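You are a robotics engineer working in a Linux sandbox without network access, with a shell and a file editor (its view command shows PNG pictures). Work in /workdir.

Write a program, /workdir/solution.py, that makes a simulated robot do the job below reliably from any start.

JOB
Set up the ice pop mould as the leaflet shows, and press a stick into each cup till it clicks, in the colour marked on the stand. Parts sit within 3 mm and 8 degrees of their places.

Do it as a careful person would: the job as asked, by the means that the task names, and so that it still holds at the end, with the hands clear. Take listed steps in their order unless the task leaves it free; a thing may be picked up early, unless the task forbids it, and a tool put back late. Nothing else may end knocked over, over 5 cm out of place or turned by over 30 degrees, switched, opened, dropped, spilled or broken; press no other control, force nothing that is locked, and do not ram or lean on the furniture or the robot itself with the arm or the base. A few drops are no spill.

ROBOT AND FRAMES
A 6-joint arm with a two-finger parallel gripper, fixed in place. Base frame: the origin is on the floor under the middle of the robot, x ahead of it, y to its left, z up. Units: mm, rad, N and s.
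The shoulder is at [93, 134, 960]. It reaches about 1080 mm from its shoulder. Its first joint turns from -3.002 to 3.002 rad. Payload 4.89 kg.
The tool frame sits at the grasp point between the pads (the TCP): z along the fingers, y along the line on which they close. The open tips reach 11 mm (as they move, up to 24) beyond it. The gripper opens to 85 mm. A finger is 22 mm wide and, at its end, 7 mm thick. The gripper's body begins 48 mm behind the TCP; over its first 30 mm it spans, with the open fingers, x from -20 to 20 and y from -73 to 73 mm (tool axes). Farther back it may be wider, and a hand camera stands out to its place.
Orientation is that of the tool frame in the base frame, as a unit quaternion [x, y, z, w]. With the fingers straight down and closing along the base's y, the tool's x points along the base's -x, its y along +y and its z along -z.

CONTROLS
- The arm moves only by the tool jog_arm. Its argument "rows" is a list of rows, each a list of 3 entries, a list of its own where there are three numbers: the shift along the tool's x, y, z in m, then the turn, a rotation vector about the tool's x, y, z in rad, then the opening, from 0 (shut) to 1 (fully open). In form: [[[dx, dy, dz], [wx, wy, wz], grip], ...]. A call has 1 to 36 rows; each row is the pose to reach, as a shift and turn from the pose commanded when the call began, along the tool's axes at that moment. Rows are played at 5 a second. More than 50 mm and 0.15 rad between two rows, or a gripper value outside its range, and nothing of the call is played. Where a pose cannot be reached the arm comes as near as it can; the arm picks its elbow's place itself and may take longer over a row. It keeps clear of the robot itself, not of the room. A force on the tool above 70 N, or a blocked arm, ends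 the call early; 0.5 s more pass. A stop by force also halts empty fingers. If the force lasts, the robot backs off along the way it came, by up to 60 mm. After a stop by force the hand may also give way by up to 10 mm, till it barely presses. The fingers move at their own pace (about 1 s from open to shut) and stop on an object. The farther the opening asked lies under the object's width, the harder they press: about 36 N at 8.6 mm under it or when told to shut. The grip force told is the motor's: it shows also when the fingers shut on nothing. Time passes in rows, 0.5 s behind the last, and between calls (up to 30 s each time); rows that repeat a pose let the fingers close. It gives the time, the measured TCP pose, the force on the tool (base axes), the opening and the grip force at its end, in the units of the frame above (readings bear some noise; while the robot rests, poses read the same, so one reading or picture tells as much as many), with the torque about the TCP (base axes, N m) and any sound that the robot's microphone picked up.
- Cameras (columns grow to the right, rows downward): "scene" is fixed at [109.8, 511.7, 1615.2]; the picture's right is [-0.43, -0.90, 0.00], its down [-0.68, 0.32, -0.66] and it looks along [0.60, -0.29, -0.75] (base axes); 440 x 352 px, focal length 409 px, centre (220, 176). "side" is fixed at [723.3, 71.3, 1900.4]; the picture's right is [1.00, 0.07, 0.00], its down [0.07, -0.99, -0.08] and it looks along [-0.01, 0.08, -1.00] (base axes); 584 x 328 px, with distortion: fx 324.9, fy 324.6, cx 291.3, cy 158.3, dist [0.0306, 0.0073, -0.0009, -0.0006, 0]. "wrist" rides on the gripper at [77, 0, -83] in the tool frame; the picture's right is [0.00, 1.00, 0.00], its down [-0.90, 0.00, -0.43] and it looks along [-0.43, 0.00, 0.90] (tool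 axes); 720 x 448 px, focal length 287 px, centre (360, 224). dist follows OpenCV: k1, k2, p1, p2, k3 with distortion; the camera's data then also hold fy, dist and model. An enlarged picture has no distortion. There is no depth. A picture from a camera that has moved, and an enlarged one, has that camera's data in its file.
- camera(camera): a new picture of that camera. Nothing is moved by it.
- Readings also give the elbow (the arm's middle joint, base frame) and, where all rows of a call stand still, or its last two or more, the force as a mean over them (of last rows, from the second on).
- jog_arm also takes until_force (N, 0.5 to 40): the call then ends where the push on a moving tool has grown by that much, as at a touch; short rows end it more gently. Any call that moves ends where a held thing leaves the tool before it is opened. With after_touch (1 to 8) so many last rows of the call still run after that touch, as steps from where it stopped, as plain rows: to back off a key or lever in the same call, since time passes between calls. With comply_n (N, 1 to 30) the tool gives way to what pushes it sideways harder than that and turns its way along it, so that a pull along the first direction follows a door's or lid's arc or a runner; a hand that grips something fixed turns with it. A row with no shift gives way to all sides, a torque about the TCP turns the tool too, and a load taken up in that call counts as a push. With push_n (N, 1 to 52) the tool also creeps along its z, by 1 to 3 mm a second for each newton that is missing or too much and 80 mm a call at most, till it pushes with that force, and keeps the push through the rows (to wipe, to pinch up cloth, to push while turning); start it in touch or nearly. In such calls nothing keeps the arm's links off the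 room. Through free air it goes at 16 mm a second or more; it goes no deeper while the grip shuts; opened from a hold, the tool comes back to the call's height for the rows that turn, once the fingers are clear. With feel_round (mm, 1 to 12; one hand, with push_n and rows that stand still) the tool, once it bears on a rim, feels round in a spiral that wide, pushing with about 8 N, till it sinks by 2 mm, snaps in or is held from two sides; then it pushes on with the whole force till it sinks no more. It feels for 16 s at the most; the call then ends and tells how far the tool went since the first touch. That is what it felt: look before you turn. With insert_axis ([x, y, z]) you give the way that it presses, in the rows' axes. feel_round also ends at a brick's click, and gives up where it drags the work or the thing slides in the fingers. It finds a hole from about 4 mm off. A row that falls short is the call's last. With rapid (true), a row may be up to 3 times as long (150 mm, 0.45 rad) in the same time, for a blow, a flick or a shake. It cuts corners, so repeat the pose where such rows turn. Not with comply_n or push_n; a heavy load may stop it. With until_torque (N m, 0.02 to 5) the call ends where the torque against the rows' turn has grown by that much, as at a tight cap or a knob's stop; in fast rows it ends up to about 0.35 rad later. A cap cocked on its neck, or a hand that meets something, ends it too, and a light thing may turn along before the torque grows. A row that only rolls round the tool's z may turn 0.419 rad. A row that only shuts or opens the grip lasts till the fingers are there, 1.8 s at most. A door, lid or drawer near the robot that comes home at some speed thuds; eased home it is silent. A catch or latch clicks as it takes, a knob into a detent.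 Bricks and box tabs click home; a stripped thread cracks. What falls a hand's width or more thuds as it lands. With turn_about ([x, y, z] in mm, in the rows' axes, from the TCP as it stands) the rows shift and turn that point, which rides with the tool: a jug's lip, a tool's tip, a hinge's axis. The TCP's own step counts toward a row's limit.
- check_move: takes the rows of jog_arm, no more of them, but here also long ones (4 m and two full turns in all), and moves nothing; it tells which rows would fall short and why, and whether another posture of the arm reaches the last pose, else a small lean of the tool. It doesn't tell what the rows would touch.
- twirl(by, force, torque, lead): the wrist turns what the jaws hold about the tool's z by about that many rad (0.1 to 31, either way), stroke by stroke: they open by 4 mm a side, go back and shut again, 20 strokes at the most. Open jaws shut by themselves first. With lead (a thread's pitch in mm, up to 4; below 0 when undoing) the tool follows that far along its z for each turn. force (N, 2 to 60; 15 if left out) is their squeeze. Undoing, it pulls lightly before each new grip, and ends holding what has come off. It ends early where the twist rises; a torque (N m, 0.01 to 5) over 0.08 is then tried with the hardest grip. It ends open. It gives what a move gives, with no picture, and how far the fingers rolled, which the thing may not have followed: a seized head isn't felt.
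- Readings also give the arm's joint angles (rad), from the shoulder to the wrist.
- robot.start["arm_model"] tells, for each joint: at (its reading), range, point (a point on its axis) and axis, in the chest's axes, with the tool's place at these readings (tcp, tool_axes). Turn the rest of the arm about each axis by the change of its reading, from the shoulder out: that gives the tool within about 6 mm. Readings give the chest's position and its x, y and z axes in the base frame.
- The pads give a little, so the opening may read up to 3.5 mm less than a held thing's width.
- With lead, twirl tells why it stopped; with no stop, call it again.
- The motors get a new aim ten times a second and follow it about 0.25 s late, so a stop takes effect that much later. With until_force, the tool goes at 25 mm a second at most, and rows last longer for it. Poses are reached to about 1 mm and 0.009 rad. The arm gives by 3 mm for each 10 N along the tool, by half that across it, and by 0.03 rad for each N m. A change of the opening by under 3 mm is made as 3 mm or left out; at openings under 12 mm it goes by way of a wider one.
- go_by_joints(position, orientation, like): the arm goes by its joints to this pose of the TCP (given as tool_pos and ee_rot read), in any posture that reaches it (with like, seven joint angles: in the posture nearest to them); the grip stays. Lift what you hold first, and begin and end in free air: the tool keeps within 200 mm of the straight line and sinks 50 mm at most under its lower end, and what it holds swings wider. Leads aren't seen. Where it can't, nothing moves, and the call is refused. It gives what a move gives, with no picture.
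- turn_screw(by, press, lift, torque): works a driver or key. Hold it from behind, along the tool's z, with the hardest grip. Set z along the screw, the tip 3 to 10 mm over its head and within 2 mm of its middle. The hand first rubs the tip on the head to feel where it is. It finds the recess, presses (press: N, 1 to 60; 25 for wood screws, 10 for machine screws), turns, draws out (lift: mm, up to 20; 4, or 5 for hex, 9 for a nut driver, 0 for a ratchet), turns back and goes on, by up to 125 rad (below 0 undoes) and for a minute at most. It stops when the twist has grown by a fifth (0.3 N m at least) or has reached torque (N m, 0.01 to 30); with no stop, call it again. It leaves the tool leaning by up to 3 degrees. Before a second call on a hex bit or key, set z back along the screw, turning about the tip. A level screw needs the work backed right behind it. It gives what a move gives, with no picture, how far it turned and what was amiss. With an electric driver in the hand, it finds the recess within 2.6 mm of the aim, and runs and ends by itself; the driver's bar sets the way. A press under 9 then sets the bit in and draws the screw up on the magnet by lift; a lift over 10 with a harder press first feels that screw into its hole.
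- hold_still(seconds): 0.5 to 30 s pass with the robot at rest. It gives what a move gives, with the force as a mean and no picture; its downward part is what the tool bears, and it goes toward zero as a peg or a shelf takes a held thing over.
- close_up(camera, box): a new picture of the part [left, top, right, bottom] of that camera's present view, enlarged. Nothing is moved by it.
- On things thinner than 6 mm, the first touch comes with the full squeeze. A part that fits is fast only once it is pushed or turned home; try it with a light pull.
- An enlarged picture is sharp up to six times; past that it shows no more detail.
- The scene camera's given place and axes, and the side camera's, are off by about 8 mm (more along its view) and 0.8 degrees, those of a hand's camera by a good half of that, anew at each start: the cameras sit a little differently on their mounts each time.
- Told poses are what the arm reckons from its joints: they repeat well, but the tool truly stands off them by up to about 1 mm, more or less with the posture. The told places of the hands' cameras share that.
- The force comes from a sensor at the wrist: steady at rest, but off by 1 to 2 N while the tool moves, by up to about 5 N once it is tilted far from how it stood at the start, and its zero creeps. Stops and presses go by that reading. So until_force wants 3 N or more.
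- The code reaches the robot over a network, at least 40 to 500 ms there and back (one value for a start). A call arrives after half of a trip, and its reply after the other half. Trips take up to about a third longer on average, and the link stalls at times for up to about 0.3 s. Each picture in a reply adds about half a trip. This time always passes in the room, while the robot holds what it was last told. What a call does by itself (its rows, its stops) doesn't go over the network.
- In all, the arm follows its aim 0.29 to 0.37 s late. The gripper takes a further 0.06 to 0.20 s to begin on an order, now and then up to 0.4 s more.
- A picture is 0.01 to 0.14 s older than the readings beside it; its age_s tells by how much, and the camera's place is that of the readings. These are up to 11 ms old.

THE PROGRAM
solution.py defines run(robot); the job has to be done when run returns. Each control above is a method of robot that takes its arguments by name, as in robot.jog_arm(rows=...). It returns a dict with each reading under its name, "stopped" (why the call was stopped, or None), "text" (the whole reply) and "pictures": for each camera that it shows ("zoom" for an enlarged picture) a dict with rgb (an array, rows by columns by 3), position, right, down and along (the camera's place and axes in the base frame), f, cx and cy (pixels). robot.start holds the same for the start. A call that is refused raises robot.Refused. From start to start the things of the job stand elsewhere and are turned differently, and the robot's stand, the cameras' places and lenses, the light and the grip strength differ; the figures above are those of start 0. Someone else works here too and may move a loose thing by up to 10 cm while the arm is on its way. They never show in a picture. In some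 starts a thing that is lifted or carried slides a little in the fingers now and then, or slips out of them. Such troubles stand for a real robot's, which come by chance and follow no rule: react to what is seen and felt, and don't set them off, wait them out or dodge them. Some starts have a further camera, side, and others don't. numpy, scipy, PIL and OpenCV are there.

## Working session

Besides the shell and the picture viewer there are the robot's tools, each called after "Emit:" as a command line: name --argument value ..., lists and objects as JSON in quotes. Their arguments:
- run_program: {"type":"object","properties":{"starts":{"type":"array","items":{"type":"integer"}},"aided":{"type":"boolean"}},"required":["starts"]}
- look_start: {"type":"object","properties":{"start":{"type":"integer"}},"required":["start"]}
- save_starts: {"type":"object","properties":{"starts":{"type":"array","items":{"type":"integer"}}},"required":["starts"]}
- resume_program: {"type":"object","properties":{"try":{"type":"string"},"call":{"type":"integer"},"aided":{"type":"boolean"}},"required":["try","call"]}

Start 0 reads:
time: 0.0
tool_pos: [560.2, 14.2, 1065.5]
ee_rot: [0.0, 1.0, 0.0, 0.0]
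ft_force: [0.0, 0.0, 0.0]
torque: [0.0, 0.0, 0.0]
opening: 85.1
finger_force: 0.0
joint angles: [-0.243, -0.005, 0.0, 1.775, 1.77, 1.571, -0.243]
elbow: [60.0, 7.2, 1384.9]
chest position: [-0.0, -0.1, 960.0]
chest axes: [[1.0, 0.0002, 0.0], [-0.0002, 1.0, 0.0], [0.0, 0.0, 1.0]]
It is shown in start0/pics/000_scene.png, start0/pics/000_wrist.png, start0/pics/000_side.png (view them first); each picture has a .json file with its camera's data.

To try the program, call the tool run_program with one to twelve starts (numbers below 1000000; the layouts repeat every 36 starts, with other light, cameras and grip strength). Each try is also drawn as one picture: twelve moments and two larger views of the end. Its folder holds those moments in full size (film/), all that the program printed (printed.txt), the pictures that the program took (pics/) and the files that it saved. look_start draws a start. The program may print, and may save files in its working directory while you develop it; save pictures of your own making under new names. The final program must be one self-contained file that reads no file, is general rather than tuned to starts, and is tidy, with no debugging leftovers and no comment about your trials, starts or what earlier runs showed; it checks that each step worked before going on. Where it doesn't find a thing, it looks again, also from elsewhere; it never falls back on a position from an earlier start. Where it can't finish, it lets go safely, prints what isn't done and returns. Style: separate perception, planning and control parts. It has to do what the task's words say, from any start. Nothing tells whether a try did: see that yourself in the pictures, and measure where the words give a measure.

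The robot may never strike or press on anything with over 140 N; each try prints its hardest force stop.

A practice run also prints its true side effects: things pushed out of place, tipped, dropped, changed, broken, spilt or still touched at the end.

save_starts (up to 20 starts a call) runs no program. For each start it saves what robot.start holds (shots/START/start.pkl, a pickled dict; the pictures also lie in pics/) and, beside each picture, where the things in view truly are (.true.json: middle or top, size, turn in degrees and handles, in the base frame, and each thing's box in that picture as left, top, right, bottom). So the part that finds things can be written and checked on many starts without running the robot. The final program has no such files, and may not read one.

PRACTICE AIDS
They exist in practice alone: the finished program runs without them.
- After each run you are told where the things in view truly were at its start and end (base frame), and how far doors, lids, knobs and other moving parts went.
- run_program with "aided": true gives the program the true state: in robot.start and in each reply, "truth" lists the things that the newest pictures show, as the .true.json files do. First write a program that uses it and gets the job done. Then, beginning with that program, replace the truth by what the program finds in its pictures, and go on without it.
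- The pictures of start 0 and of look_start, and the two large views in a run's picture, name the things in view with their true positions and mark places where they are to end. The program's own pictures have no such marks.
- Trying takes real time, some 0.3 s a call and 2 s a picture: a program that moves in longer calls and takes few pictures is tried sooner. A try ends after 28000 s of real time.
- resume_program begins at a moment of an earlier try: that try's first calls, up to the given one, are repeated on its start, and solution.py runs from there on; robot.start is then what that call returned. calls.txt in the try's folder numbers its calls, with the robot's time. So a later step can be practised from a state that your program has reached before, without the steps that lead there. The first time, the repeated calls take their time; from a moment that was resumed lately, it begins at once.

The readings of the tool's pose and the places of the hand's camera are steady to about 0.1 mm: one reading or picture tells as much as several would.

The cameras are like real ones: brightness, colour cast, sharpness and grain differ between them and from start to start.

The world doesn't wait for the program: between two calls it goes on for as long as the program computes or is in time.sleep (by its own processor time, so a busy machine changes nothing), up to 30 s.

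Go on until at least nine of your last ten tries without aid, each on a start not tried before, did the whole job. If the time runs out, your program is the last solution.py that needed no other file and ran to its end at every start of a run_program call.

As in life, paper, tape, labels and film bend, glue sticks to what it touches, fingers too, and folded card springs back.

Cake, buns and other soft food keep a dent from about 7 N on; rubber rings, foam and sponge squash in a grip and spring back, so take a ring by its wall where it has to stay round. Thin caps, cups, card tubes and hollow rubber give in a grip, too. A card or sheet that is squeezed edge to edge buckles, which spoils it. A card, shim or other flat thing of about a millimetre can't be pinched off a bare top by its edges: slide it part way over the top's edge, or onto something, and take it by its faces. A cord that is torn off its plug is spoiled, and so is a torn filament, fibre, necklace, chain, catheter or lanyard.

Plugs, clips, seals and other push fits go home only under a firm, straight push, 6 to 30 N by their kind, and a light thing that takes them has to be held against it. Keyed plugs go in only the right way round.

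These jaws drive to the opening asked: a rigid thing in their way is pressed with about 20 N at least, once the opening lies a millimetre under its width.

```bash
cd /workdir; ls -laR . | head -50; cat start0/pics/*.json; nproc; free -g; python3 -V
```

```text
.:
total 16
drwxr-xr-x  4 agent agent 4096 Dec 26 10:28 .
drwxr-xr-x 22 root  root  4096 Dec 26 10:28 ..
drwxr-xr-x  2 agent agent 4096 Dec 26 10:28 pics
drwxr-xr-x  3 agent agent 4096 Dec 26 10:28 start0

./pics:
total 8
drwxr-xr-x 2 agent agent 4096 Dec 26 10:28 .
drwxr-xr-x 4 agent agent 4096 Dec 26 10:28 ..

./start0:
total 12
drwxr-xr-x 3 agent agent 4096 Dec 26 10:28 .
drwxr-xr-x 4 agent agent 4096 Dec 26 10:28 ..
drwxr-xr-x 2 agent agent 4096 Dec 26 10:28 pics

./start0/pics:
total 1020
drwxr-xr-x 2 agent agent   4096 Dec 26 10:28 .
drwxr-xr-x 3 agent agent   4096 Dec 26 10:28 ..
-rw-r--r-- 1 agent agent    195 Jan  1  1970 000_scene.json
-rw-r--r-- 1 agent agent 248508 Jan  1  1970 000_scene.png
-rw-r--r-- 1 agent agent    273 Jan  1  1970 000_side.json
-rw-r--r-- 1 agent agent 284043 Jan  1  1970 000_side.png
-rw-r--r-- 1 agent agent    192 Jan  1  1970 000_wrist.json
-rw-r--r-- 1 agent agent 483791 Jan  1  1970 000_wrist.png
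{"position": [109.8, 511.7, 1615.2], "right": [-0.4316, -0.9021, 0.0], "down": [-0.6771, 0.324, -0.6607], "along": [0.596, -0.2852, -0.7506], "f": 409.4, "cx": 220.0, "cy": 176.0, "age_s": 0.067}{"position": [723.3, 71.3, 1900.4], "right": [0.9974, 0.0724, 0.0], "down": [0.0722, -0.9942, -0.0804], "along": [-0.0058, 0.0802, -0.9968], "f": 324.9, "cx": 291.3, "cy": 158.3, "fy": 324.6, "dist": [0.0306, 0.0073, -0.0009, -0.0006, 0], "model": "radial", "age_s": 0.068}{"position": [483.0, 14.6, 1147.8], "right": [-0.0004, 1.0, 0.0005], "down": [0.9024, 0.0002, 0.4308], "along": [0.4308, 0.0006, -0.9024], "f": 286.7, "cx": 360.0, "cy": 224.0, "age_s": 0.097}2
               total        used        free      shared  buff/cache   available
Mem:               3           0           3           0           0           3
Swap:              0           0           0
Python 3.13.15
```

View /workdir/start0/pics/000_scene.png

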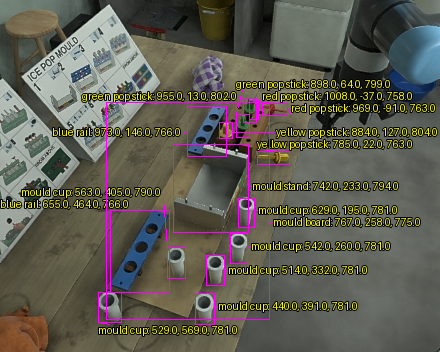

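View /workdir/start0/pics/000_wrist.png

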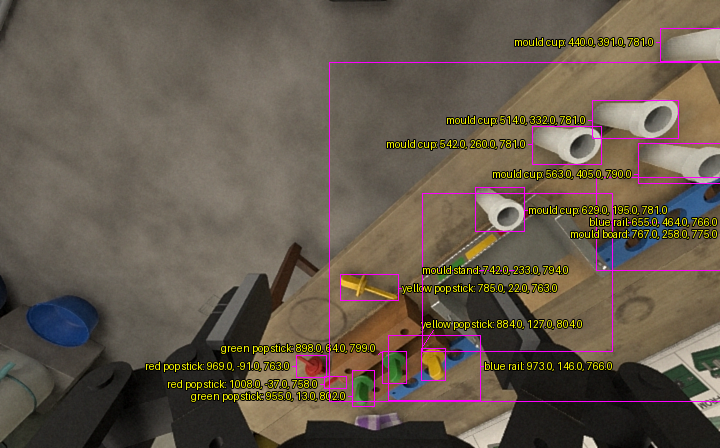

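View /workdir/start0/pics/000_side.png

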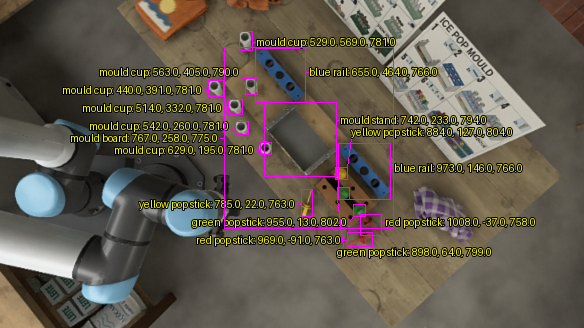

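Emit:
save_starts --starts '[0,1,2,3,4,5,6,7,8,9,10,11,12,13,14,15,16,17,18,19]'

```text
shots/0: start.pkl, pics/000_scene.true.json, pics/000_wrist.true.json, pics/000_side.true.json
shots/1: start.pkl, pics/000_scene.true.json, pics/000_wrist.true.json, pics/000_side.true.json
shots/2: start.pkl, pics/000_scene.true.json, pics/000_wrist.true.json, pics/000_side.true.json
shots/3: start.pkl, pics/000_scene.true.json, pics/000_wrist.true.json, pics/000_side.true.json
shots/4: start.pkl, pics/000_scene.true.json, pics/000_wrist.true.json, pics/000_side.true.json
shots/5: start.pkl, pics/000_scene.true.json, pics/000_wrist.true.json, pics/000_side.true.json
shots/6: start.pkl, pics/000_scene.true.json, pics/000_wrist.true.json, pics/000_side.true.json
shots/7: start.pkl, pics/000_scene.true.json, pics/000_wrist.true.json, pics/000_side.true.json
shots/8: start.pkl, pics/000_scene.true.json, pics/000_wrist.true.json, pics/000_side.true.json
shots/9: start.pkl, pics/000_scene.true.json, pics/000_wrist.true.json, pics/000_side.true.json
shots/10: start.pkl, pics/000_scene.true.json, pics/000_wrist.true.json, pics/000_side.true.json
shots/11: start.pkl, pics/000_scene.true.json, pics/000_wrist.true.json, pics/000_side.true.json
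shots/12: start.pkl, pics/000_scene.true.json, pics/000_wrist.true.json, pics/000_side.true.json
shots/13: start.pkl, pics/000_scene.true.json, pics/000_wrist.true.json, pics/000_side.true.json
shots/14: start.pkl, pics/000_scene.true.json, pics/000_wrist.true.json, pics/000_side.true.json
shots/15: start.pkl, pics/000_scene.true.json, pics/000_wrist.true.json, pics/000_side.true.json
shots/16: start.pkl, pics/000_scene.true.json, pics/000_wrist.true.json, pics/000_side.true.json
shots/17: start.pkl, pics/000_scene.true.json, pics/000_wrist.true.json, pics/000_side.true.json
shots/18: start.pkl, pics/000_scene.true.json, pics/000_wrist.true.json, pics/000_side.true.json
shots/19: start.pkl, pics/000_scene.true.json, pics/000_wrist.true.json, pics/000_side.true.json
```

Emit:
save_starts --starts '[20,21,22,23,24,25,26,27,28,29,30,31,32,33,34,35]'

```text
shots/20: start.pkl, pics/000_scene.true.json, pics/000_wrist.true.json, pics/000_side.true.json
shots/21: start.pkl, pics/000_scene.true.json, pics/000_wrist.true.json, pics/000_side.true.json
shots/22: start.pkl, pics/000_scene.true.json, pics/000_wrist.true.json, pics/000_side.true.json
shots/23: start.pkl, pics/000_scene.true.json, pics/000_wrist.true.json, pics/000_side.true.json
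shots/24: start.pkl, pics/000_scene.true.json, pics/000_wrist.true.json, pics/000_side.true.json
shots/25: start.pkl, pics/000_scene.true.json, pics/000_wrist.true.json, pics/000_side.true.json
shots/26: start.pkl, pics/000_scene.true.json, pics/000_wrist.true.json, pics/000_side.true.json
shots/27: start.pkl, pics/000_scene.true.json, pics/000_wrist.true.json, pics/000_side.true.json
shots/28: start.pkl, pics/000_scene.true.json, pics/000_wrist.true.json, pics/000_side.true.json
shots/29: start.pkl, pics/000_scene.true.json, pics/000_wrist.true.json, pics/000_side.true.json
shots/30: start.pkl, pics/000_scene.true.json, pics/000_wrist.true.json, pics/000_side.true.json
shots/31: start.pkl, pics/000_scene.true.json, pics/000_wrist.true.json, pics/000_side.true.json
shots/32: start.pkl, pics/000_scene.true.json, pics/000_wrist.true.json, pics/000_side.true.json
shots/33: start.pkl, pics/000_scene.true.json, pics/000_wrist.true.json, pics/000_side.true.json
shots/34: start.pkl, pics/000_scene.true.json, pics/000_wrist.true.json, pics/000_side.true.json
shots/35: start.pkl, pics/000_scene.true.json, pics/000_wrist.true.json, pics/000_side.true.json
```

```bash
cd /workdir; ls -la shots/0 shots/0/pics; cat shots/0/pics/000_scene.true.json; echo; python3 -c "
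import pickle
s=pickle.load(open('shots/0/start.pkl','rb'))
for k,v in s.items():
    if k=='pictures':
        for c,p in v.items(): print(c,{a:(b if a!='rgb' else b.shape) for a,b in p.items()})
    else: print(k,':',v)
"; pip list 2>/dev/null; which gcc g++ cc clang
```

```text
shots/0:
total 1976
drwxr-xr-x  3 agent agent    4096 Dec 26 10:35 .
drwxr-xr-x 38 agent agent    4096 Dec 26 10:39 ..
drwxr-xr-x  2 agent agent    4096 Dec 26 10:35 pics
-rw-r--r--  1 agent agent 2010128 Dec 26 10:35 start.pkl

shots/0/pics:
total 1008
drwxr-xr-x 2 agent agent   4096 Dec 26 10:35 .
drwxr-xr-x 3 agent agent   4096 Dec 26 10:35 ..
-rw-r--r-- 1 agent agent    195 Jan  1  1970 000_scene.json
-rw-r--r-- 1 agent agent 232367 Jan  1  1970 000_scene.png
-rw-r--r-- 1 agent agent   2759 Jan  1  1970 000_scene.true.json
-rw-r--r-- 1 agent agent    273 Jan  1  1970 000_side.json
-rw-r--r-- 1 agent agent 272245 Jan  1  1970 000_side.png
-rw-r--r-- 1 agent agent   2752 Jan  1  1970 000_side.true.json
-rw-r--r-- 1 agent agent    192 Jan  1  1970 000_wrist.json
-rw-r--r-- 1 agent agent 490356 Jan  1  1970 000_wrist.png
-rw-r--r-- 1 agent agent   2729 Jan  1  1970 000_wrist.true.json
{"time_s": 0.0, "things": [{"name": "blue rail", "centre": [655.0, 464.0, 766.0], "size": [220.0, 44.0, 10.0], "yaw": -45.0, "tilt": 0, "foot_top_z": [761.0, 771.0], "box": [110, 210, 169, 292]}, {"name": "blue rail", "centre": [973.0, 146.0, 766.0], "size": [220.0, 44.0, 10.0], "yaw": -45.0, "tilt": 0, "foot_top_z": [761.0, 771.0], "box": [187, 106, 226, 156]}, {"name": "mould cup", "centre": [529.0, 569.0, 781.0], "size": [39.0, 37.0, 82.0], "yaw": -155.0, "tilt": 0, "foot_top_z": [740.0, 822.0], "box": [98, 292, 121, 322]}, {"name": "mould cup", "centre": [440.0, 391.0, 781.0], "size": [39.0, 37.0, 82.0], "yaw":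 -31.0, "tilt": 0, "foot_top_z": [740.0, 822.0], "box": [195, 293, 214, 324]}, {"name": "mould cup", "centre": [542.0, 260.0, 781.0], "size": [39.0, 37.0, 82.0], "yaw": 57.0, "tilt": 0, "foot_top_z": [740.0, 822.0], "box": [230, 233, 247, 263]}, {"name": "mould cup", "centre": [514.0, 332.0, 781.0], "size": [39.0, 37.0, 82.0], "yaw": 67.0, "tilt": 0, "foot_top_z": [740.0, 822.0], "box": [206, 255, 224, 285]}, {"name": "mould cup", "centre": [563.0, 405.0, 790.0], "size": [39.0, 37.0, 82.0], "yaw": 180.0, "tilt": 0, "foot_top_z": [749.0, 831.0], "box": [167, 247, 185, 278]}, {"name": "mould cup", "centre": [629.0, 195.0, 781.0], "size": [39.0, 37.0, 82.0], "yaw": 18.0, "tilt": 0, "foot_top_z": [740.0, 822.0], "box": [238, 198, 254, 227]}, {"name": "red pop stick", "centre": [1008.0, -37.0, 758.0], "size": [39.0, 39.0, 99.0], "yaw": 29.0, "tilt": 86, "foot_top_z": [732.0, 785.0], "box": [249, 100, 258, 119]}, {"name": "yellow pop stick", "centre": [785.0, 22.0, 763.0], "size": [39.0, 39.0, 99.0], "yaw": -101.0, "tilt": 107, "foot_top_z": [730.0, 796.0], "box": [257, 151, 289, 164]}, {"name": "green pop stick", "centre": [955.0, 13.0, 802.0], "size": [39.0, 39.0, 99.0], "yaw": -128.0, "tilt": 7, "foot_top_z": [750.0, 854.0], "box": [243, 98, 256, 122]}, {"name": "red pop stick", "centre": [969.0, -91.0, 763.0], "size": [39.0, 39.0, 99.0], "yaw": -71.0, "tilt": 110, "foot_top_z": [725.0, 802.0], "box": [262, 103, 287, 115]}, {"name": "yellow pop stick", "centre": [884.0, 127.0, 804.0], "size": [39.0, 39.0, 99.0], "yaw": -45.0, "tilt": 0, "foot_top_z": [755.0, 854.0], "box": [219, 122, 232, 138]}, {"name": "green pop stick", "centre": [898.0, 64.0, 799.0], "size": [39.0, 39.0, 99.0], "yaw": 147.0, "tilt": 0, "foot_top_z": [750.0, 849.0], "box": [236, 114, 249, 137]}, {"name":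 "mould stand", "centre": [742.0, 233.0, 794.0], "size": [216.0, 128.0, 91.0], "yaw": -45.0, "tilt": 0, "foot_top_z": [749.0, 840.0], "box": [173, 144, 248, 232]}, {"name": "mould board", "centre": [767.0, 258.0, 775.0], "size": [680.0, 205.0, 71.0], "yaw": -45.0, "tilt": 0, "foot_top_z": [740.0, 811.0], "box": [106, 102, 269, 319]}]}
stopped : None
text : time: 0.0
tool_pos: [560.2, 14.2, 1065.5]
ee_rot: [0.0, 1.0, 0.0, 0.0]
ft_force: [0.0, 0.0, 0.0]
torque: [0.0, 0.0, 0.0]
opening: 85.1
finger_force: 0.0
joint angles: [-0.243, -0.005, 0.0, 1.775, 1.77, 1.571, -0.243]
elbow: [60.0, 7.2, 1384.9]
chest position: [-0.0, -0.1, 960.0]
chest axes: [[1.0, 0.0002, 0.0], [-0.0002, 1.0, 0.0], [0.0, 0.0, 1.0]]
time : 0.0
tool_pos : [560.2, 14.2, 1065.5]
ee_rot : [0.0, 1.0, 0.0, 0.0]
ft_force : [0.0, 0.0, 0.0]
torque : [0.0, 0.0, 0.0]
opening : 85.1
finger_force : 0.0
joint angles : [-0.243, -0.005, 0.0, 1.775, 1.77, 1.571, -0.243]
elbow : [60.0, 7.2, 1384.9]
chest position : [-0.0, -0.1, 960.0]
chest axes : [[1.0, 0.0002, 0.0], [-0.0002, 1.0, 0.0], [0.0, 0.0, 1.0]]
scene {'position': array([ 109.8,  511.7, 1615.2]), 'right': array([-0.4316, -0.9021,  0.    ]), 'down': array([-0.6771,  0.324 , -0.6607]), 'along': array([ 0.596 , -0.2852, -0.7506]), 'f': 409.4, 'cx': 220.0, 'cy': 176.0, 'age_s': 0.067, 'rgb': (352, 440, 3)}
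wrist {'position': array([ 483. ,   14.6, 1147.8]), 'right': array([-4.e-04,  1.e+00,  5.e-04]), 'down': array([9.024e-01, 2.000e-04, 4.308e-01]), 'along': array([ 4.308e-01,  6.000e-04, -9.024e-01]), 'f': 286.7, 'cx': 360.0, 'cy': 224.0, 'age_s': 0.097, 'rgb': (448, 720, 3)}
side {'position': array([ 723.3,   71.3, 1900.4]), 'right': array([0.9974, 0.0724, 0.    ]), 'down': array([ 0.0722, -0.9942, -0.0804]), 'along': array([-0.0058,  0.0802, -0.9968]), 'f': 324.9, 'cx': 291.3, 'cy': 158.3, 'fy': 324.6, 'dist': array([ 0.0306,  0.0073, -0.0009, -0.0006,  0.    ]), 'model': 'radial', 'age_s': 0.068, 'rgb': (328, 584, 3)}
arm_model : {'at': [-0.24278, -0.00524, 0.0, 1.77517, 1.77011, 1.5708, -0.24295], 'range': [[-2.96706, 2.96706], [-1.65806, 1.95477], [0.0, 0.0], [0.03491, 2.86234], [-1.15192, 4.76475], [-2.96706, 2.96706], [-3.05433, 3.05433]], 'point': [[60.0, 0.0, 0.0], [93.2, 134.0, 0.0], [93.2, 134.0, 0.0], [59.5, 7.3, 425.0], [432.5, -85.0, 347.4], [463.0, 38.2, 347.4], [560.1, 14.2, 247.5]], 'axis': [[0.0, 0.0, 1.0], [0.2404, 0.9707, 0.0], [0.0, 0.0, 0.0], [0.2404, 0.9707, 0.0], [-0.2404, -0.9707, 0.0], [-0.9707, 0.2404, -0.0002], [0.0002, 0.0, -1.0]], 'slides': [False, False, False, False, False, False, False], 'tcp': [560.2, 14.2, 105.4], 'tool_axes': [[-1.0, -0.0002, -0.0002], [-0.0002, 1.0, 0.0], [0.0002, 0.0, -1.0]]}which: no gcc in (/usr/local/sbin:/usr/local/bin:/usr/sbin:/usr/bin:/sbin:/bin)
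which: no g++ in (/usr/local/sbin:/usr/local/bin:/usr/sbin:/usr/bin:/sbin:/bin)
which: no cc in (/usr/local/sbin:/usr/local/bin:/usr/sbin:/usr/bin:/sbin:/bin)
which: no clang in (/usr/local/sbin:/usr/local/bin:/usr/sbin:/usr/bin:/sbin:/bin)
```

```bash
cd /workdir; mkdir -p v; python3 -c "
import numpy, scipy, cv2, PIL; print(numpy.__version__, scipy.__version__, cv2.__version__, PIL.__version__)
import importlib
for m in ['torch','sklearn','matplotlib','numba','skimage']:
    try: importlib.import_module(m); print(m,'ok')
    except Exception as e: print(m,'no')
import cv2, numpy as np
for k in range(3):
    ims=[cv2.imread(f'shots/{s}/pics/000_scene.png') for s in range(12*k,12*k+12)]
    print([i.shape for i in ims])
    ims=[cv2.resize(i,(440,352)) for i in ims]
    for s,i in enumerate(ims): cv2.putText(i,str(s+12*k),(5,20),0,0.7,(0,255,255),2)
    cv2.imwrite(f'v/m{k}.png',np.vstack([np.hstack(ims[4*r:4*r+4]) for r in range(3)]))
i=cv2.imread('shots/0/pics/000_scene.png'); cv2.imwrite('v/a.png',cv2.resize(i,None,fx=3.5,fy=3.5,interpolation=cv2.INTER_CUBIC))
"
```

```text
2.3.5 1.16.1 4.12.0 12.3.0
torch no
sklearn no
matplotlib no
numba no
skimage no
[(352, 440, 3), (352, 440, 3), (352, 440, 3), (352, 440, 3), (352, 440, 3), (352, 440, 3), (352, 440, 3), (352, 440, 3), (352, 440, 3), (352, 440, 3), (352, 440, 3), (352, 440, 3)]
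[(352, 440, 3), (352, 440, 3), (352, 440, 3), (352, 440, 3), (352, 440, 3), (352, 440, 3), (352, 440, 3), (352, 440, 3), (352, 440, 3), (352, 440, 3), (352, 440, 3), (352, 440, 3)]
[(352, 440, 3), (352, 440, 3), (352, 440, 3), (352, 440, 3), (352, 440, 3), (352, 440, 3), (352, 440, 3), (352, 440, 3), (352, 440, 3), (352, 440, 3), (352, 440, 3), (352, 440, 3)]
```

View /workdir/v/a.png

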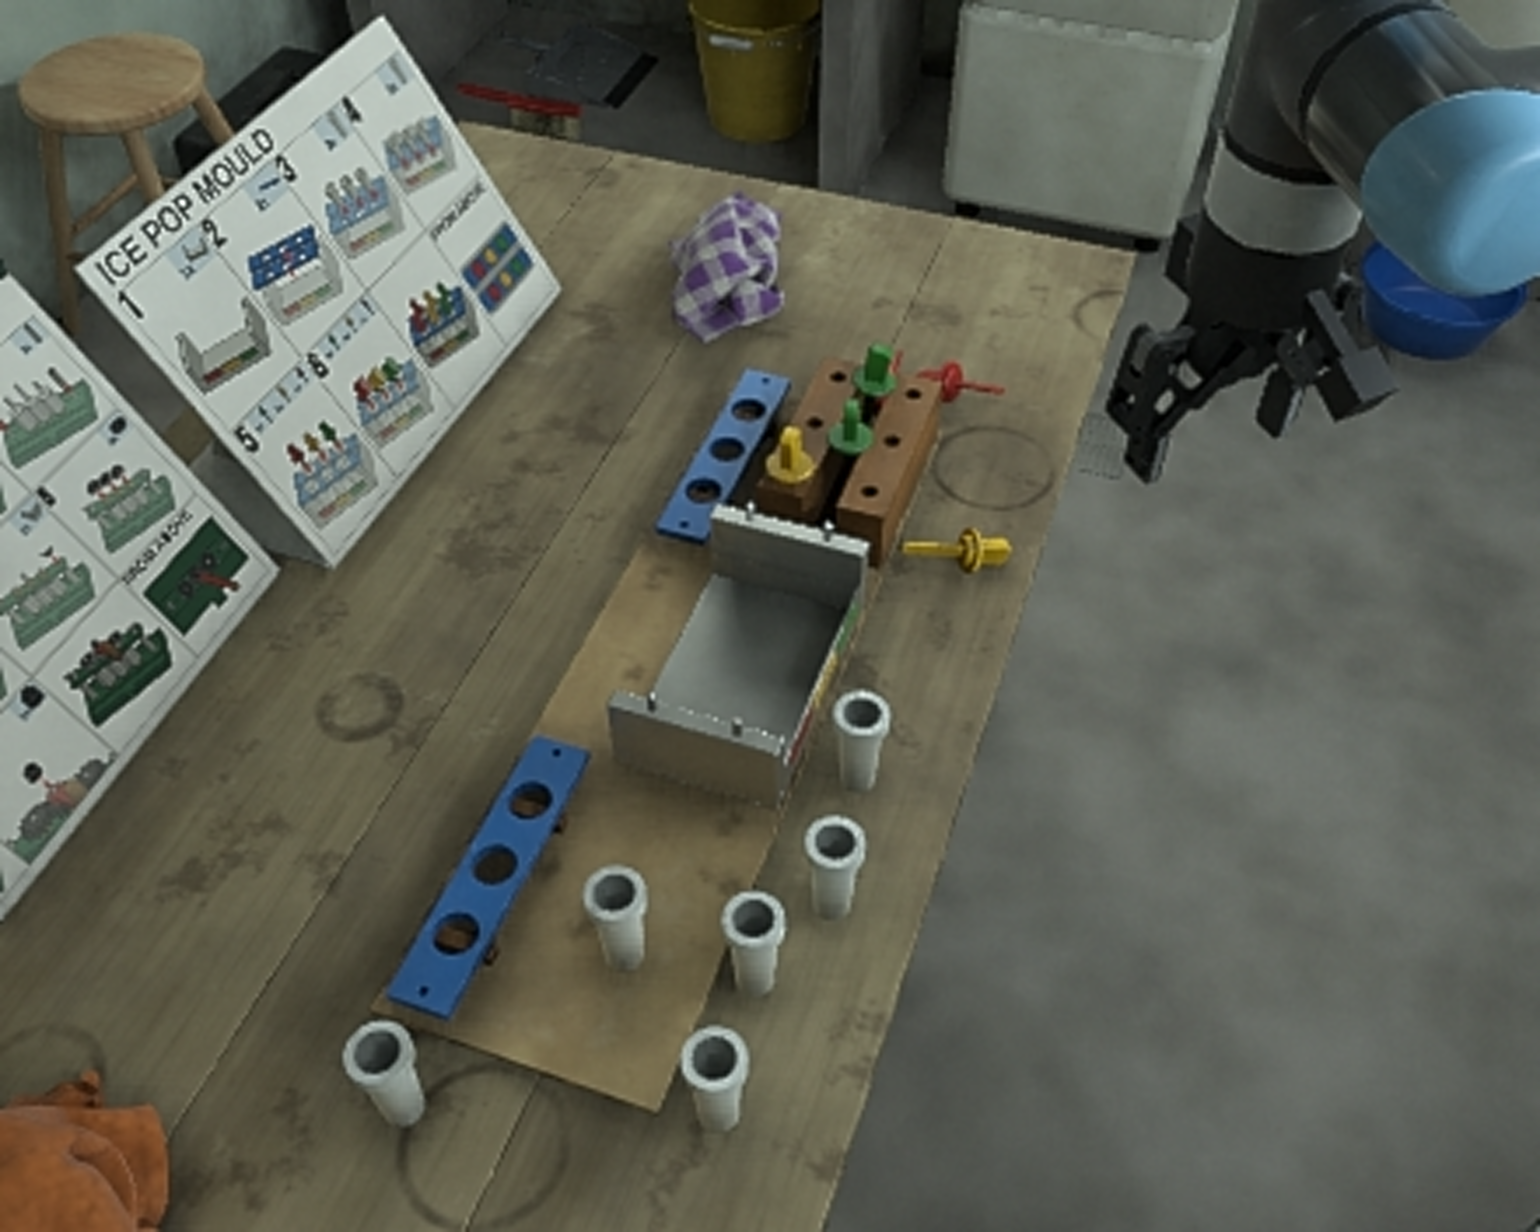

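View /workdir/v/m0.png

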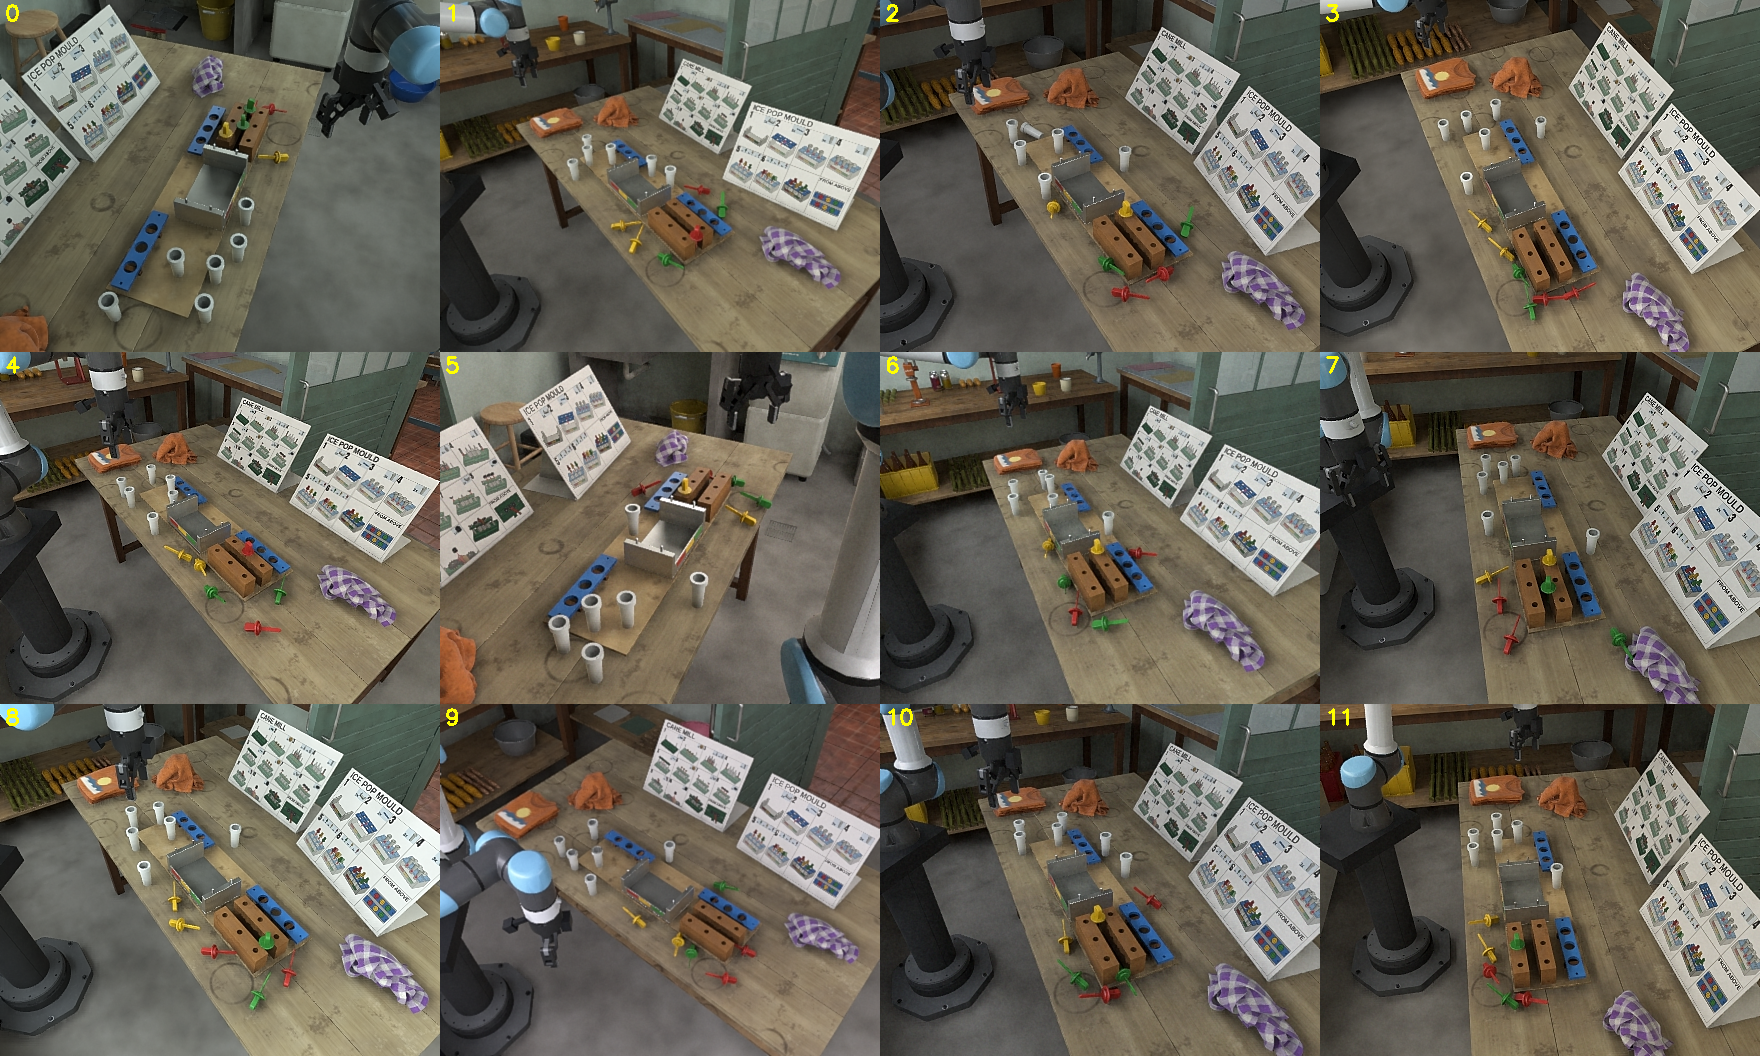

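View /workdir/v/m1.png

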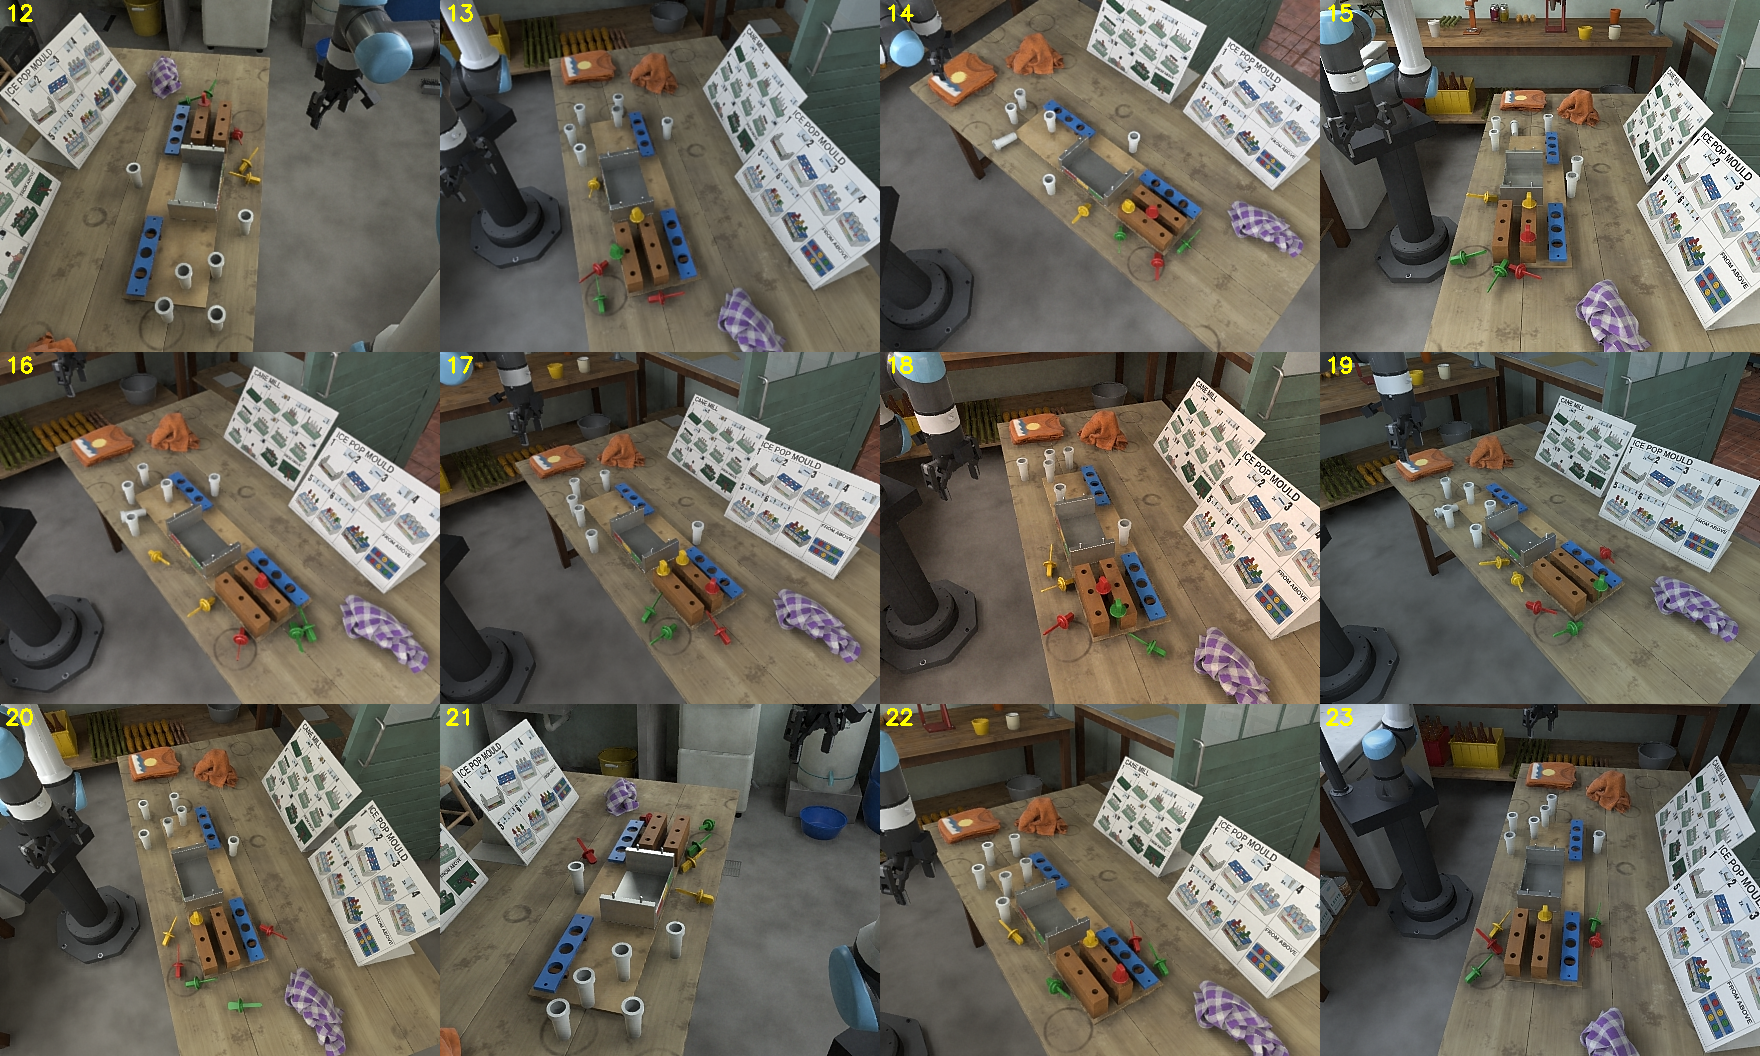

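View /workdir/v/m2.png

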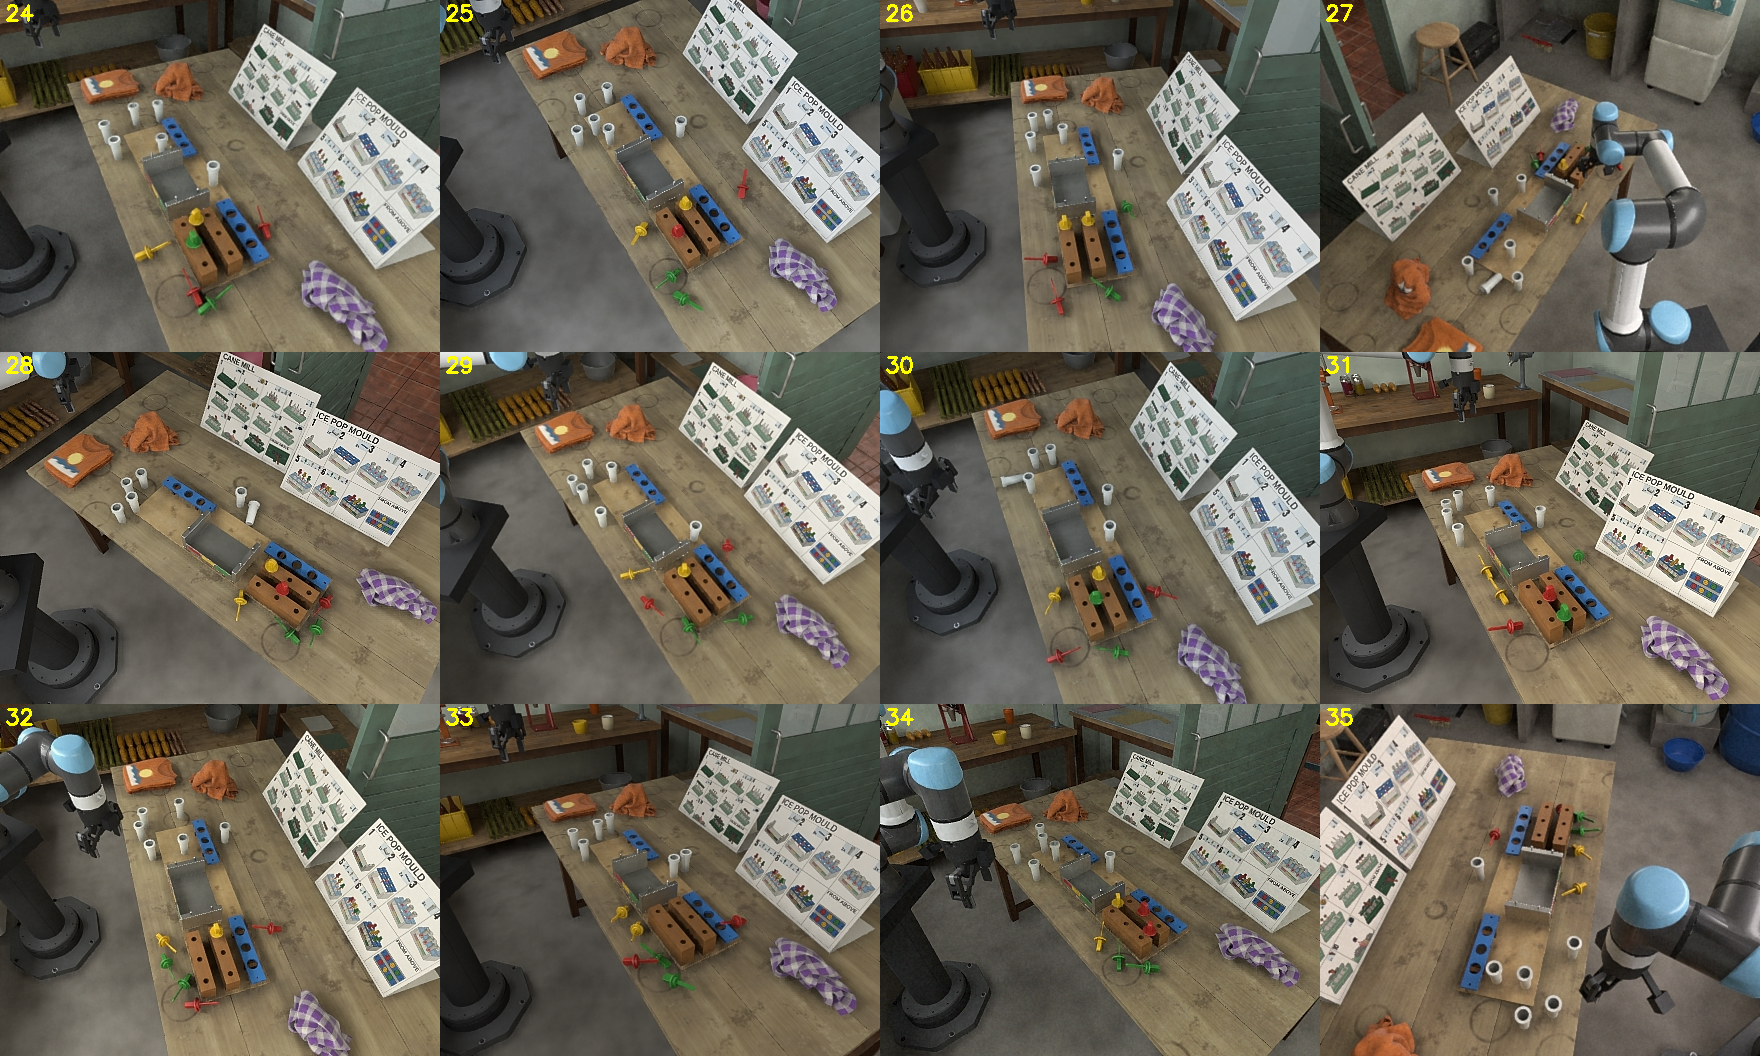

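```bash
cd /workdir; cat > lay.py <<'E'
import json,pickle,numpy as np,glob
def things(s):
    out=[]
    for c in ['scene','side','wrist']:
        try: t=json.load(open(f'shots/{s}/pics/000_{c}.true.json'))['things']
        except FileNotFoundError: continue
        for a in t:
            if not any(b['name']==a['name'] and b['centre']==a['centre'] for b in out): out.append(a)
    return out
if __name__=='__main__':
  for s in range(36):
    T=things(s); st=[t for t in T if t['name']=='mould stand'][0]; b=[t for t in T if t['name']=='mould board'][0]
    S=pickle.load(open(f'shots/{s}/start.pkl','rb'))
    a=np.radians(st['yaw']); R=np.array([[np.cos(a),np.sin(a)],[-np.sin(a),np.cos(a)]])
    loc=lambda t:tuple(int(x) for x in np.round(R@(np.array(t['centre'][:2])-st['centre'][:2])))
    print(s,'stand',st['centre'],st['yaw'],'z',b['foot_top_z'],'board',loc(b),b['yaw'],'sh',S['chest position'][2],'tcp',S['tool_pos'],len(S['pictures']),len(T))
    print('    rails',[(loc(t),t['yaw']-st['yaw']) for t in T if 'rail' in t['name']], 'cups',' '.join(f"{loc(t)}{'' if t['tilt']<3 else 'T%d'%t['tilt']}" for t in T if 'cup' in t['name']))
    print('    ',' '.join(f"{t['name'][0]}{loc(t)}z{int(t['centre'][2]-b['foot_top_z'][0])}t{t['tilt']}" for t in T if 'stick' in t['name']))
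E
python3 lay.py
```

```text
0 stand [742.0, 233.0, 794.0] -45.0 z [740.0, 811.0] board (0, 35) -45.0 sh 960.0 tcp [560.2, 14.2, 1065.5] 3 16
    rails [((-225, 102), 0.0), ((225, 102), 0.0)] cups (-388, 87) (-325, -102) (-161, -122) (-231, -91) (-248, -5) (-53, -107)
     r(379, -3)z18t86 y(180, -119)z23t107 g(306, -5)z62t7 r(390, -69)z23t110 y(175, 25)z64t0 g(230, -9)z59t0Traceback (most recent call last):
  File "/workdir/lay.py", line 12, in <module>
    T=things(s); st=[t for t in T if t['name']=='mould stand'][0]; b=[t for t in T if t['name']=='mould board'][0]
                    ~~~~~~~~~~~~~~~~~~~~~~~~~~~~~~~~~~~~~~~~~~^^^
IndexError: list index out of range
```

```bash
cd /workdir; python3 -c "
from lay import *
for t in things(1): print(t)
for s in range(36): print(s,sorted(set(t['name'] for t in things(s))))
"
```

```text
{'name': 'blue rail', 'centre': [655.0, 393.0, 766.0], 'size': [220.0, 44.0, 10.0], 'yaw': -45.0, 'tilt': 0, 'foot_top_z': [761.0, 771.0], 'box': [171, 139, 208, 168]}
{'name': 'blue rail', 'centre': [973.0, 75.0, 766.0], 'size': [220.0, 44.0, 10.0], 'yaw': -45.0, 'tilt': 0, 'foot_top_z': [761.0, 771.0], 'box': [236, 192, 292, 237]}
{'name': 'mould cup', 'centre': [511.0, 315.0, 790.0], 'size': [39.0, 37.0, 82.0], 'yaw': -99.0, 'tilt': 0, 'foot_top_z': [749.0, 831.0], 'box': [142, 145, 153, 166]}
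{'name': 'mould cup', 'centre': [482.0, 228.0, 781.0], 'size': [39.0, 37.0, 82.0], 'yaw': 173.0, 'tilt': 0, 'foot_top_z': [740.0, 822.0], 'box': [127, 159, 139, 181]}
{'name': 'mould cup', 'centre': [850.0, 217.0, 790.0], 'size': [39.0, 37.0, 82.0], 'yaw': -9.0, 'tilt': 0, 'foot_top_z': [749.0, 831.0], 'box': [225, 166, 236, 189]}
{'name': 'mould cup', 'centre': [478.0, 407.0, 781.0], 'size': [39.0, 37.0, 82.0], 'yaw': -141.0, 'tilt': 0, 'foot_top_z': [740.0, 822.0], 'box': [142, 134, 152, 146]}
{'name': 'mould cup', 'centre': [600.0, 336.0, 790.0], 'size': [39.0, 37.0, 82.0], 'yaw': -166.0, 'tilt': 0, 'foot_top_z': [749.0, 831.0], 'box': [166, 143, 176, 165]}
{'name': 'mould cup', 'centre': [772.0, 277.0, 790.0], 'size': [39.0, 37.0, 82.0], 'yaw': 118.0, 'tilt': 0, 'foot_top_z': [749.0, 831.0], 'box': [206, 155, 217, 177]}
{'name': 'red pop stick', 'centre': [949.0, 198.0, 763.0], 'size': [39.0, 39.0, 99.0], 'yaw': 7.0, 'tilt': 107, 'foot_top_z': [730.0, 796.0], 'box': [244, 185, 270, 195]}
{'name': 'yellow pop stick', 'centre': [737.0, -7.0, 762.0], 'size': [39.0, 39.0, 99.0], 'yaw': -133.0, 'tilt': 104, 'foot_top_z': [728.0, 797.0], 'box': [171, 219, 202, 232]}
{'name': 'green pop stick', 'centre': [893.0, -132.0, 763.0], 'size': [39.0, 39.0, 99.0], 'yaw': 144.0, 'tilt': 107, 'foot_top_z': [730.0, 796.0], 'box': [217, 253, 244, 269]}
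{'name': 'red pop stick', 'centre': [960.0, -70.0, 799.0], 'size': [39.0, 39.0, 99.0], 'yaw': -100.0, 'tilt': 0, 'foot_top_z': [750.0, 849.0], 'box': [250, 225, 264, 251]}
{'name': 'yellow pop stick', 'centre': [783.0, -60.0, 763.0], 'size': [39.0, 39.0, 99.0], 'yaw': -103.0, 'tilt': 107, 'foot_top_z': [730.0, 796.0], 'box': [189, 224, 204, 254]}
{'name': 'green pop stick', 'centre': [1038.0, 127.0, 764.0], 'size': [39.0, 39.0, 99.0], 'yaw': 0.0, 'tilt': 112, 'foot_top_z': [727.0, 800.0], 'box': [276, 191, 288, 218]}
{'name': 'folded orange t-shirt', 'centre': [252.0, 622.0, 771.0], 'size': [189.0, 229.0, 21.0], 'yaw': -44.0, 'tilt': 0, 'foot_top_z': [761.0, 782.0], 'box': [90, 108, 143, 135]}
{'name': 'folded orange t-shirt', 'centre': [248.0, 623.0, 750.0], 'size': [189.0, 229.0, 21.0], 'yaw': -46.0, 'tilt': 0, 'foot_top_z': [738.0, 762.0], 'box': [90, 123, 142, 138]}
0 ['blue rail', 'green pop stick', 'mould board', 'mould cup', 'mould stand', 'red pop stick', 'yellow pop stick']
1 ['blue rail', 'folded orange t-shirt', 'green pop stick', 'mould cup', 'red pop stick', 'yellow pop stick']
2 ['blue rail', 'green pop stick', 'mould cup', 'mould stand', 'red pop stick', 'yellow pop stick']
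3 ['blue rail', 'folded orange t-shirt', 'green pop stick', 'mould cup', 'red pop stick', 'yellow pop stick']
4 ['blue rail', 'green pop stick', 'mould board', 'mould cup', 'mould stand', 'red pop stick', 'yellow pop stick']
5 ['blue rail', 'green pop stick', 'mould board', 'mould cup', 'mould stand', 'red pop stick', 'yellow pop stick']
6 ['blue rail', 'folded orange t-shirt', 'green pop stick', 'mould cup', 'orange t-shirt', 'red pop stick', 'yellow pop stick']
7 ['blue rail', 'green pop stick', 'mould cup', 'red pop stick', 'yellow pop stick']
8 ['blue rail', 'green pop stick', 'mould board', 'mould cup', 'mould stand', 'red pop stick', 'yellow pop stick']
9 ['blue rail', 'green pop stick', 'mould cup', 'red pop stick', 'yellow pop stick']
10 ['blue rail', 'green pop stick', 'mould board', 'mould cup', 'mould stand', 'red pop stick', 'yellow pop stick']
11 ['blue rail', 'green pop stick', 'mould cup', 'orange t-shirt', 'red pop stick', 'yellow pop stick']
12 ['blue rail', 'green pop stick', 'mould cup', 'mould stand', 'red pop stick', 'yellow pop stick']
13 ['blue rail', 'green pop stick', 'mould cup', 'mould stand', 'red pop stick', 'yellow pop stick']
14 ['blue rail', 'folded orange t-shirt', 'green pop stick', 'mould cup', 'red pop stick', 'yellow pop stick']
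15 ['blue rail', 'green pop stick', 'mould cup', 'red pop stick', 'yellow pop stick']
16 ['blue rail', 'folded orange t-shirt', 'green pop stick', 'mould cup', 'red pop stick', 'yellow pop stick']
17 ['blue rail', 'green pop stick', 'mould cup', 'red pop stick', 'yellow pop stick']
18 ['blue rail', 'green pop stick', 'mould board', 'mould cup', 'mould stand', 'red pop stick', 'yellow pop stick']
19 ['blue rail', 'green pop stick', 'mould cup', 'mould stand', 'red pop stick', 'yellow pop stick']
20 ['blue rail', 'green pop stick', 'mould cup', 'red pop stick', 'yellow pop stick']
21 ['blue rail', 'green pop stick', 'mould cup', 'red pop stick', 'yellow pop stick']
22 ['blue rail', 'green pop stick', 'mould board', 'mould cup', 'mould stand', 'red pop stick', 'yellow pop stick']
23 ['blue rail', 'folded orange t-shirt', 'green pop stick', 'mould cup', 'red pop stick', 'yellow pop stick']
24 ['blue rail', 'folded orange t-shirt', 'green pop stick', 'mould cup', 'red pop stick', 'yellow pop stick']
25 ['blue rail', 'green pop stick', 'mould cup', 'red pop stick', 'yellow pop stick']
26 ['blue rail', 'folded orange t-shirt', 'green pop stick', 'mould cup', 'red pop stick', 'yellow pop stick']
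27 ['blue rail', 'green pop stick', 'mould board', 'mould cup', 'mould stand', 'red pop stick', 'yellow pop stick']
28 ['blue rail', 'folded orange t-shirt', 'green pop stick', 'mould cup', 'red pop stick', 'yellow pop stick']
29 ['blue rail', 'folded orange t-shirt', 'green pop stick', 'mould cup', 'red pop stick', 'yellow pop stick']
30 ['blue rail', 'green pop stick', 'mould cup', 'mould stand', 'red pop stick', 'yellow pop stick']
31 ['blue rail', 'folded orange t-shirt', 'green pop stick', 'mould cup', 'orange t-shirt', 'red pop stick', 'yellow pop stick']
32 ['blue rail', 'green pop stick', 'mould board', 'mould cup', 'mould stand', 'red pop stick', 'yellow pop stick']
33 ['blue rail', 'green pop stick', 'mould cup', 'red pop stick', 'yellow pop stick']
34 ['blue rail', 'green pop stick', 'mould cup', 'red pop stick', 'yellow pop stick']
35 ['blue rail', 'green pop stick', 'mould cup', 'red pop stick', 'yellow pop stick']
```

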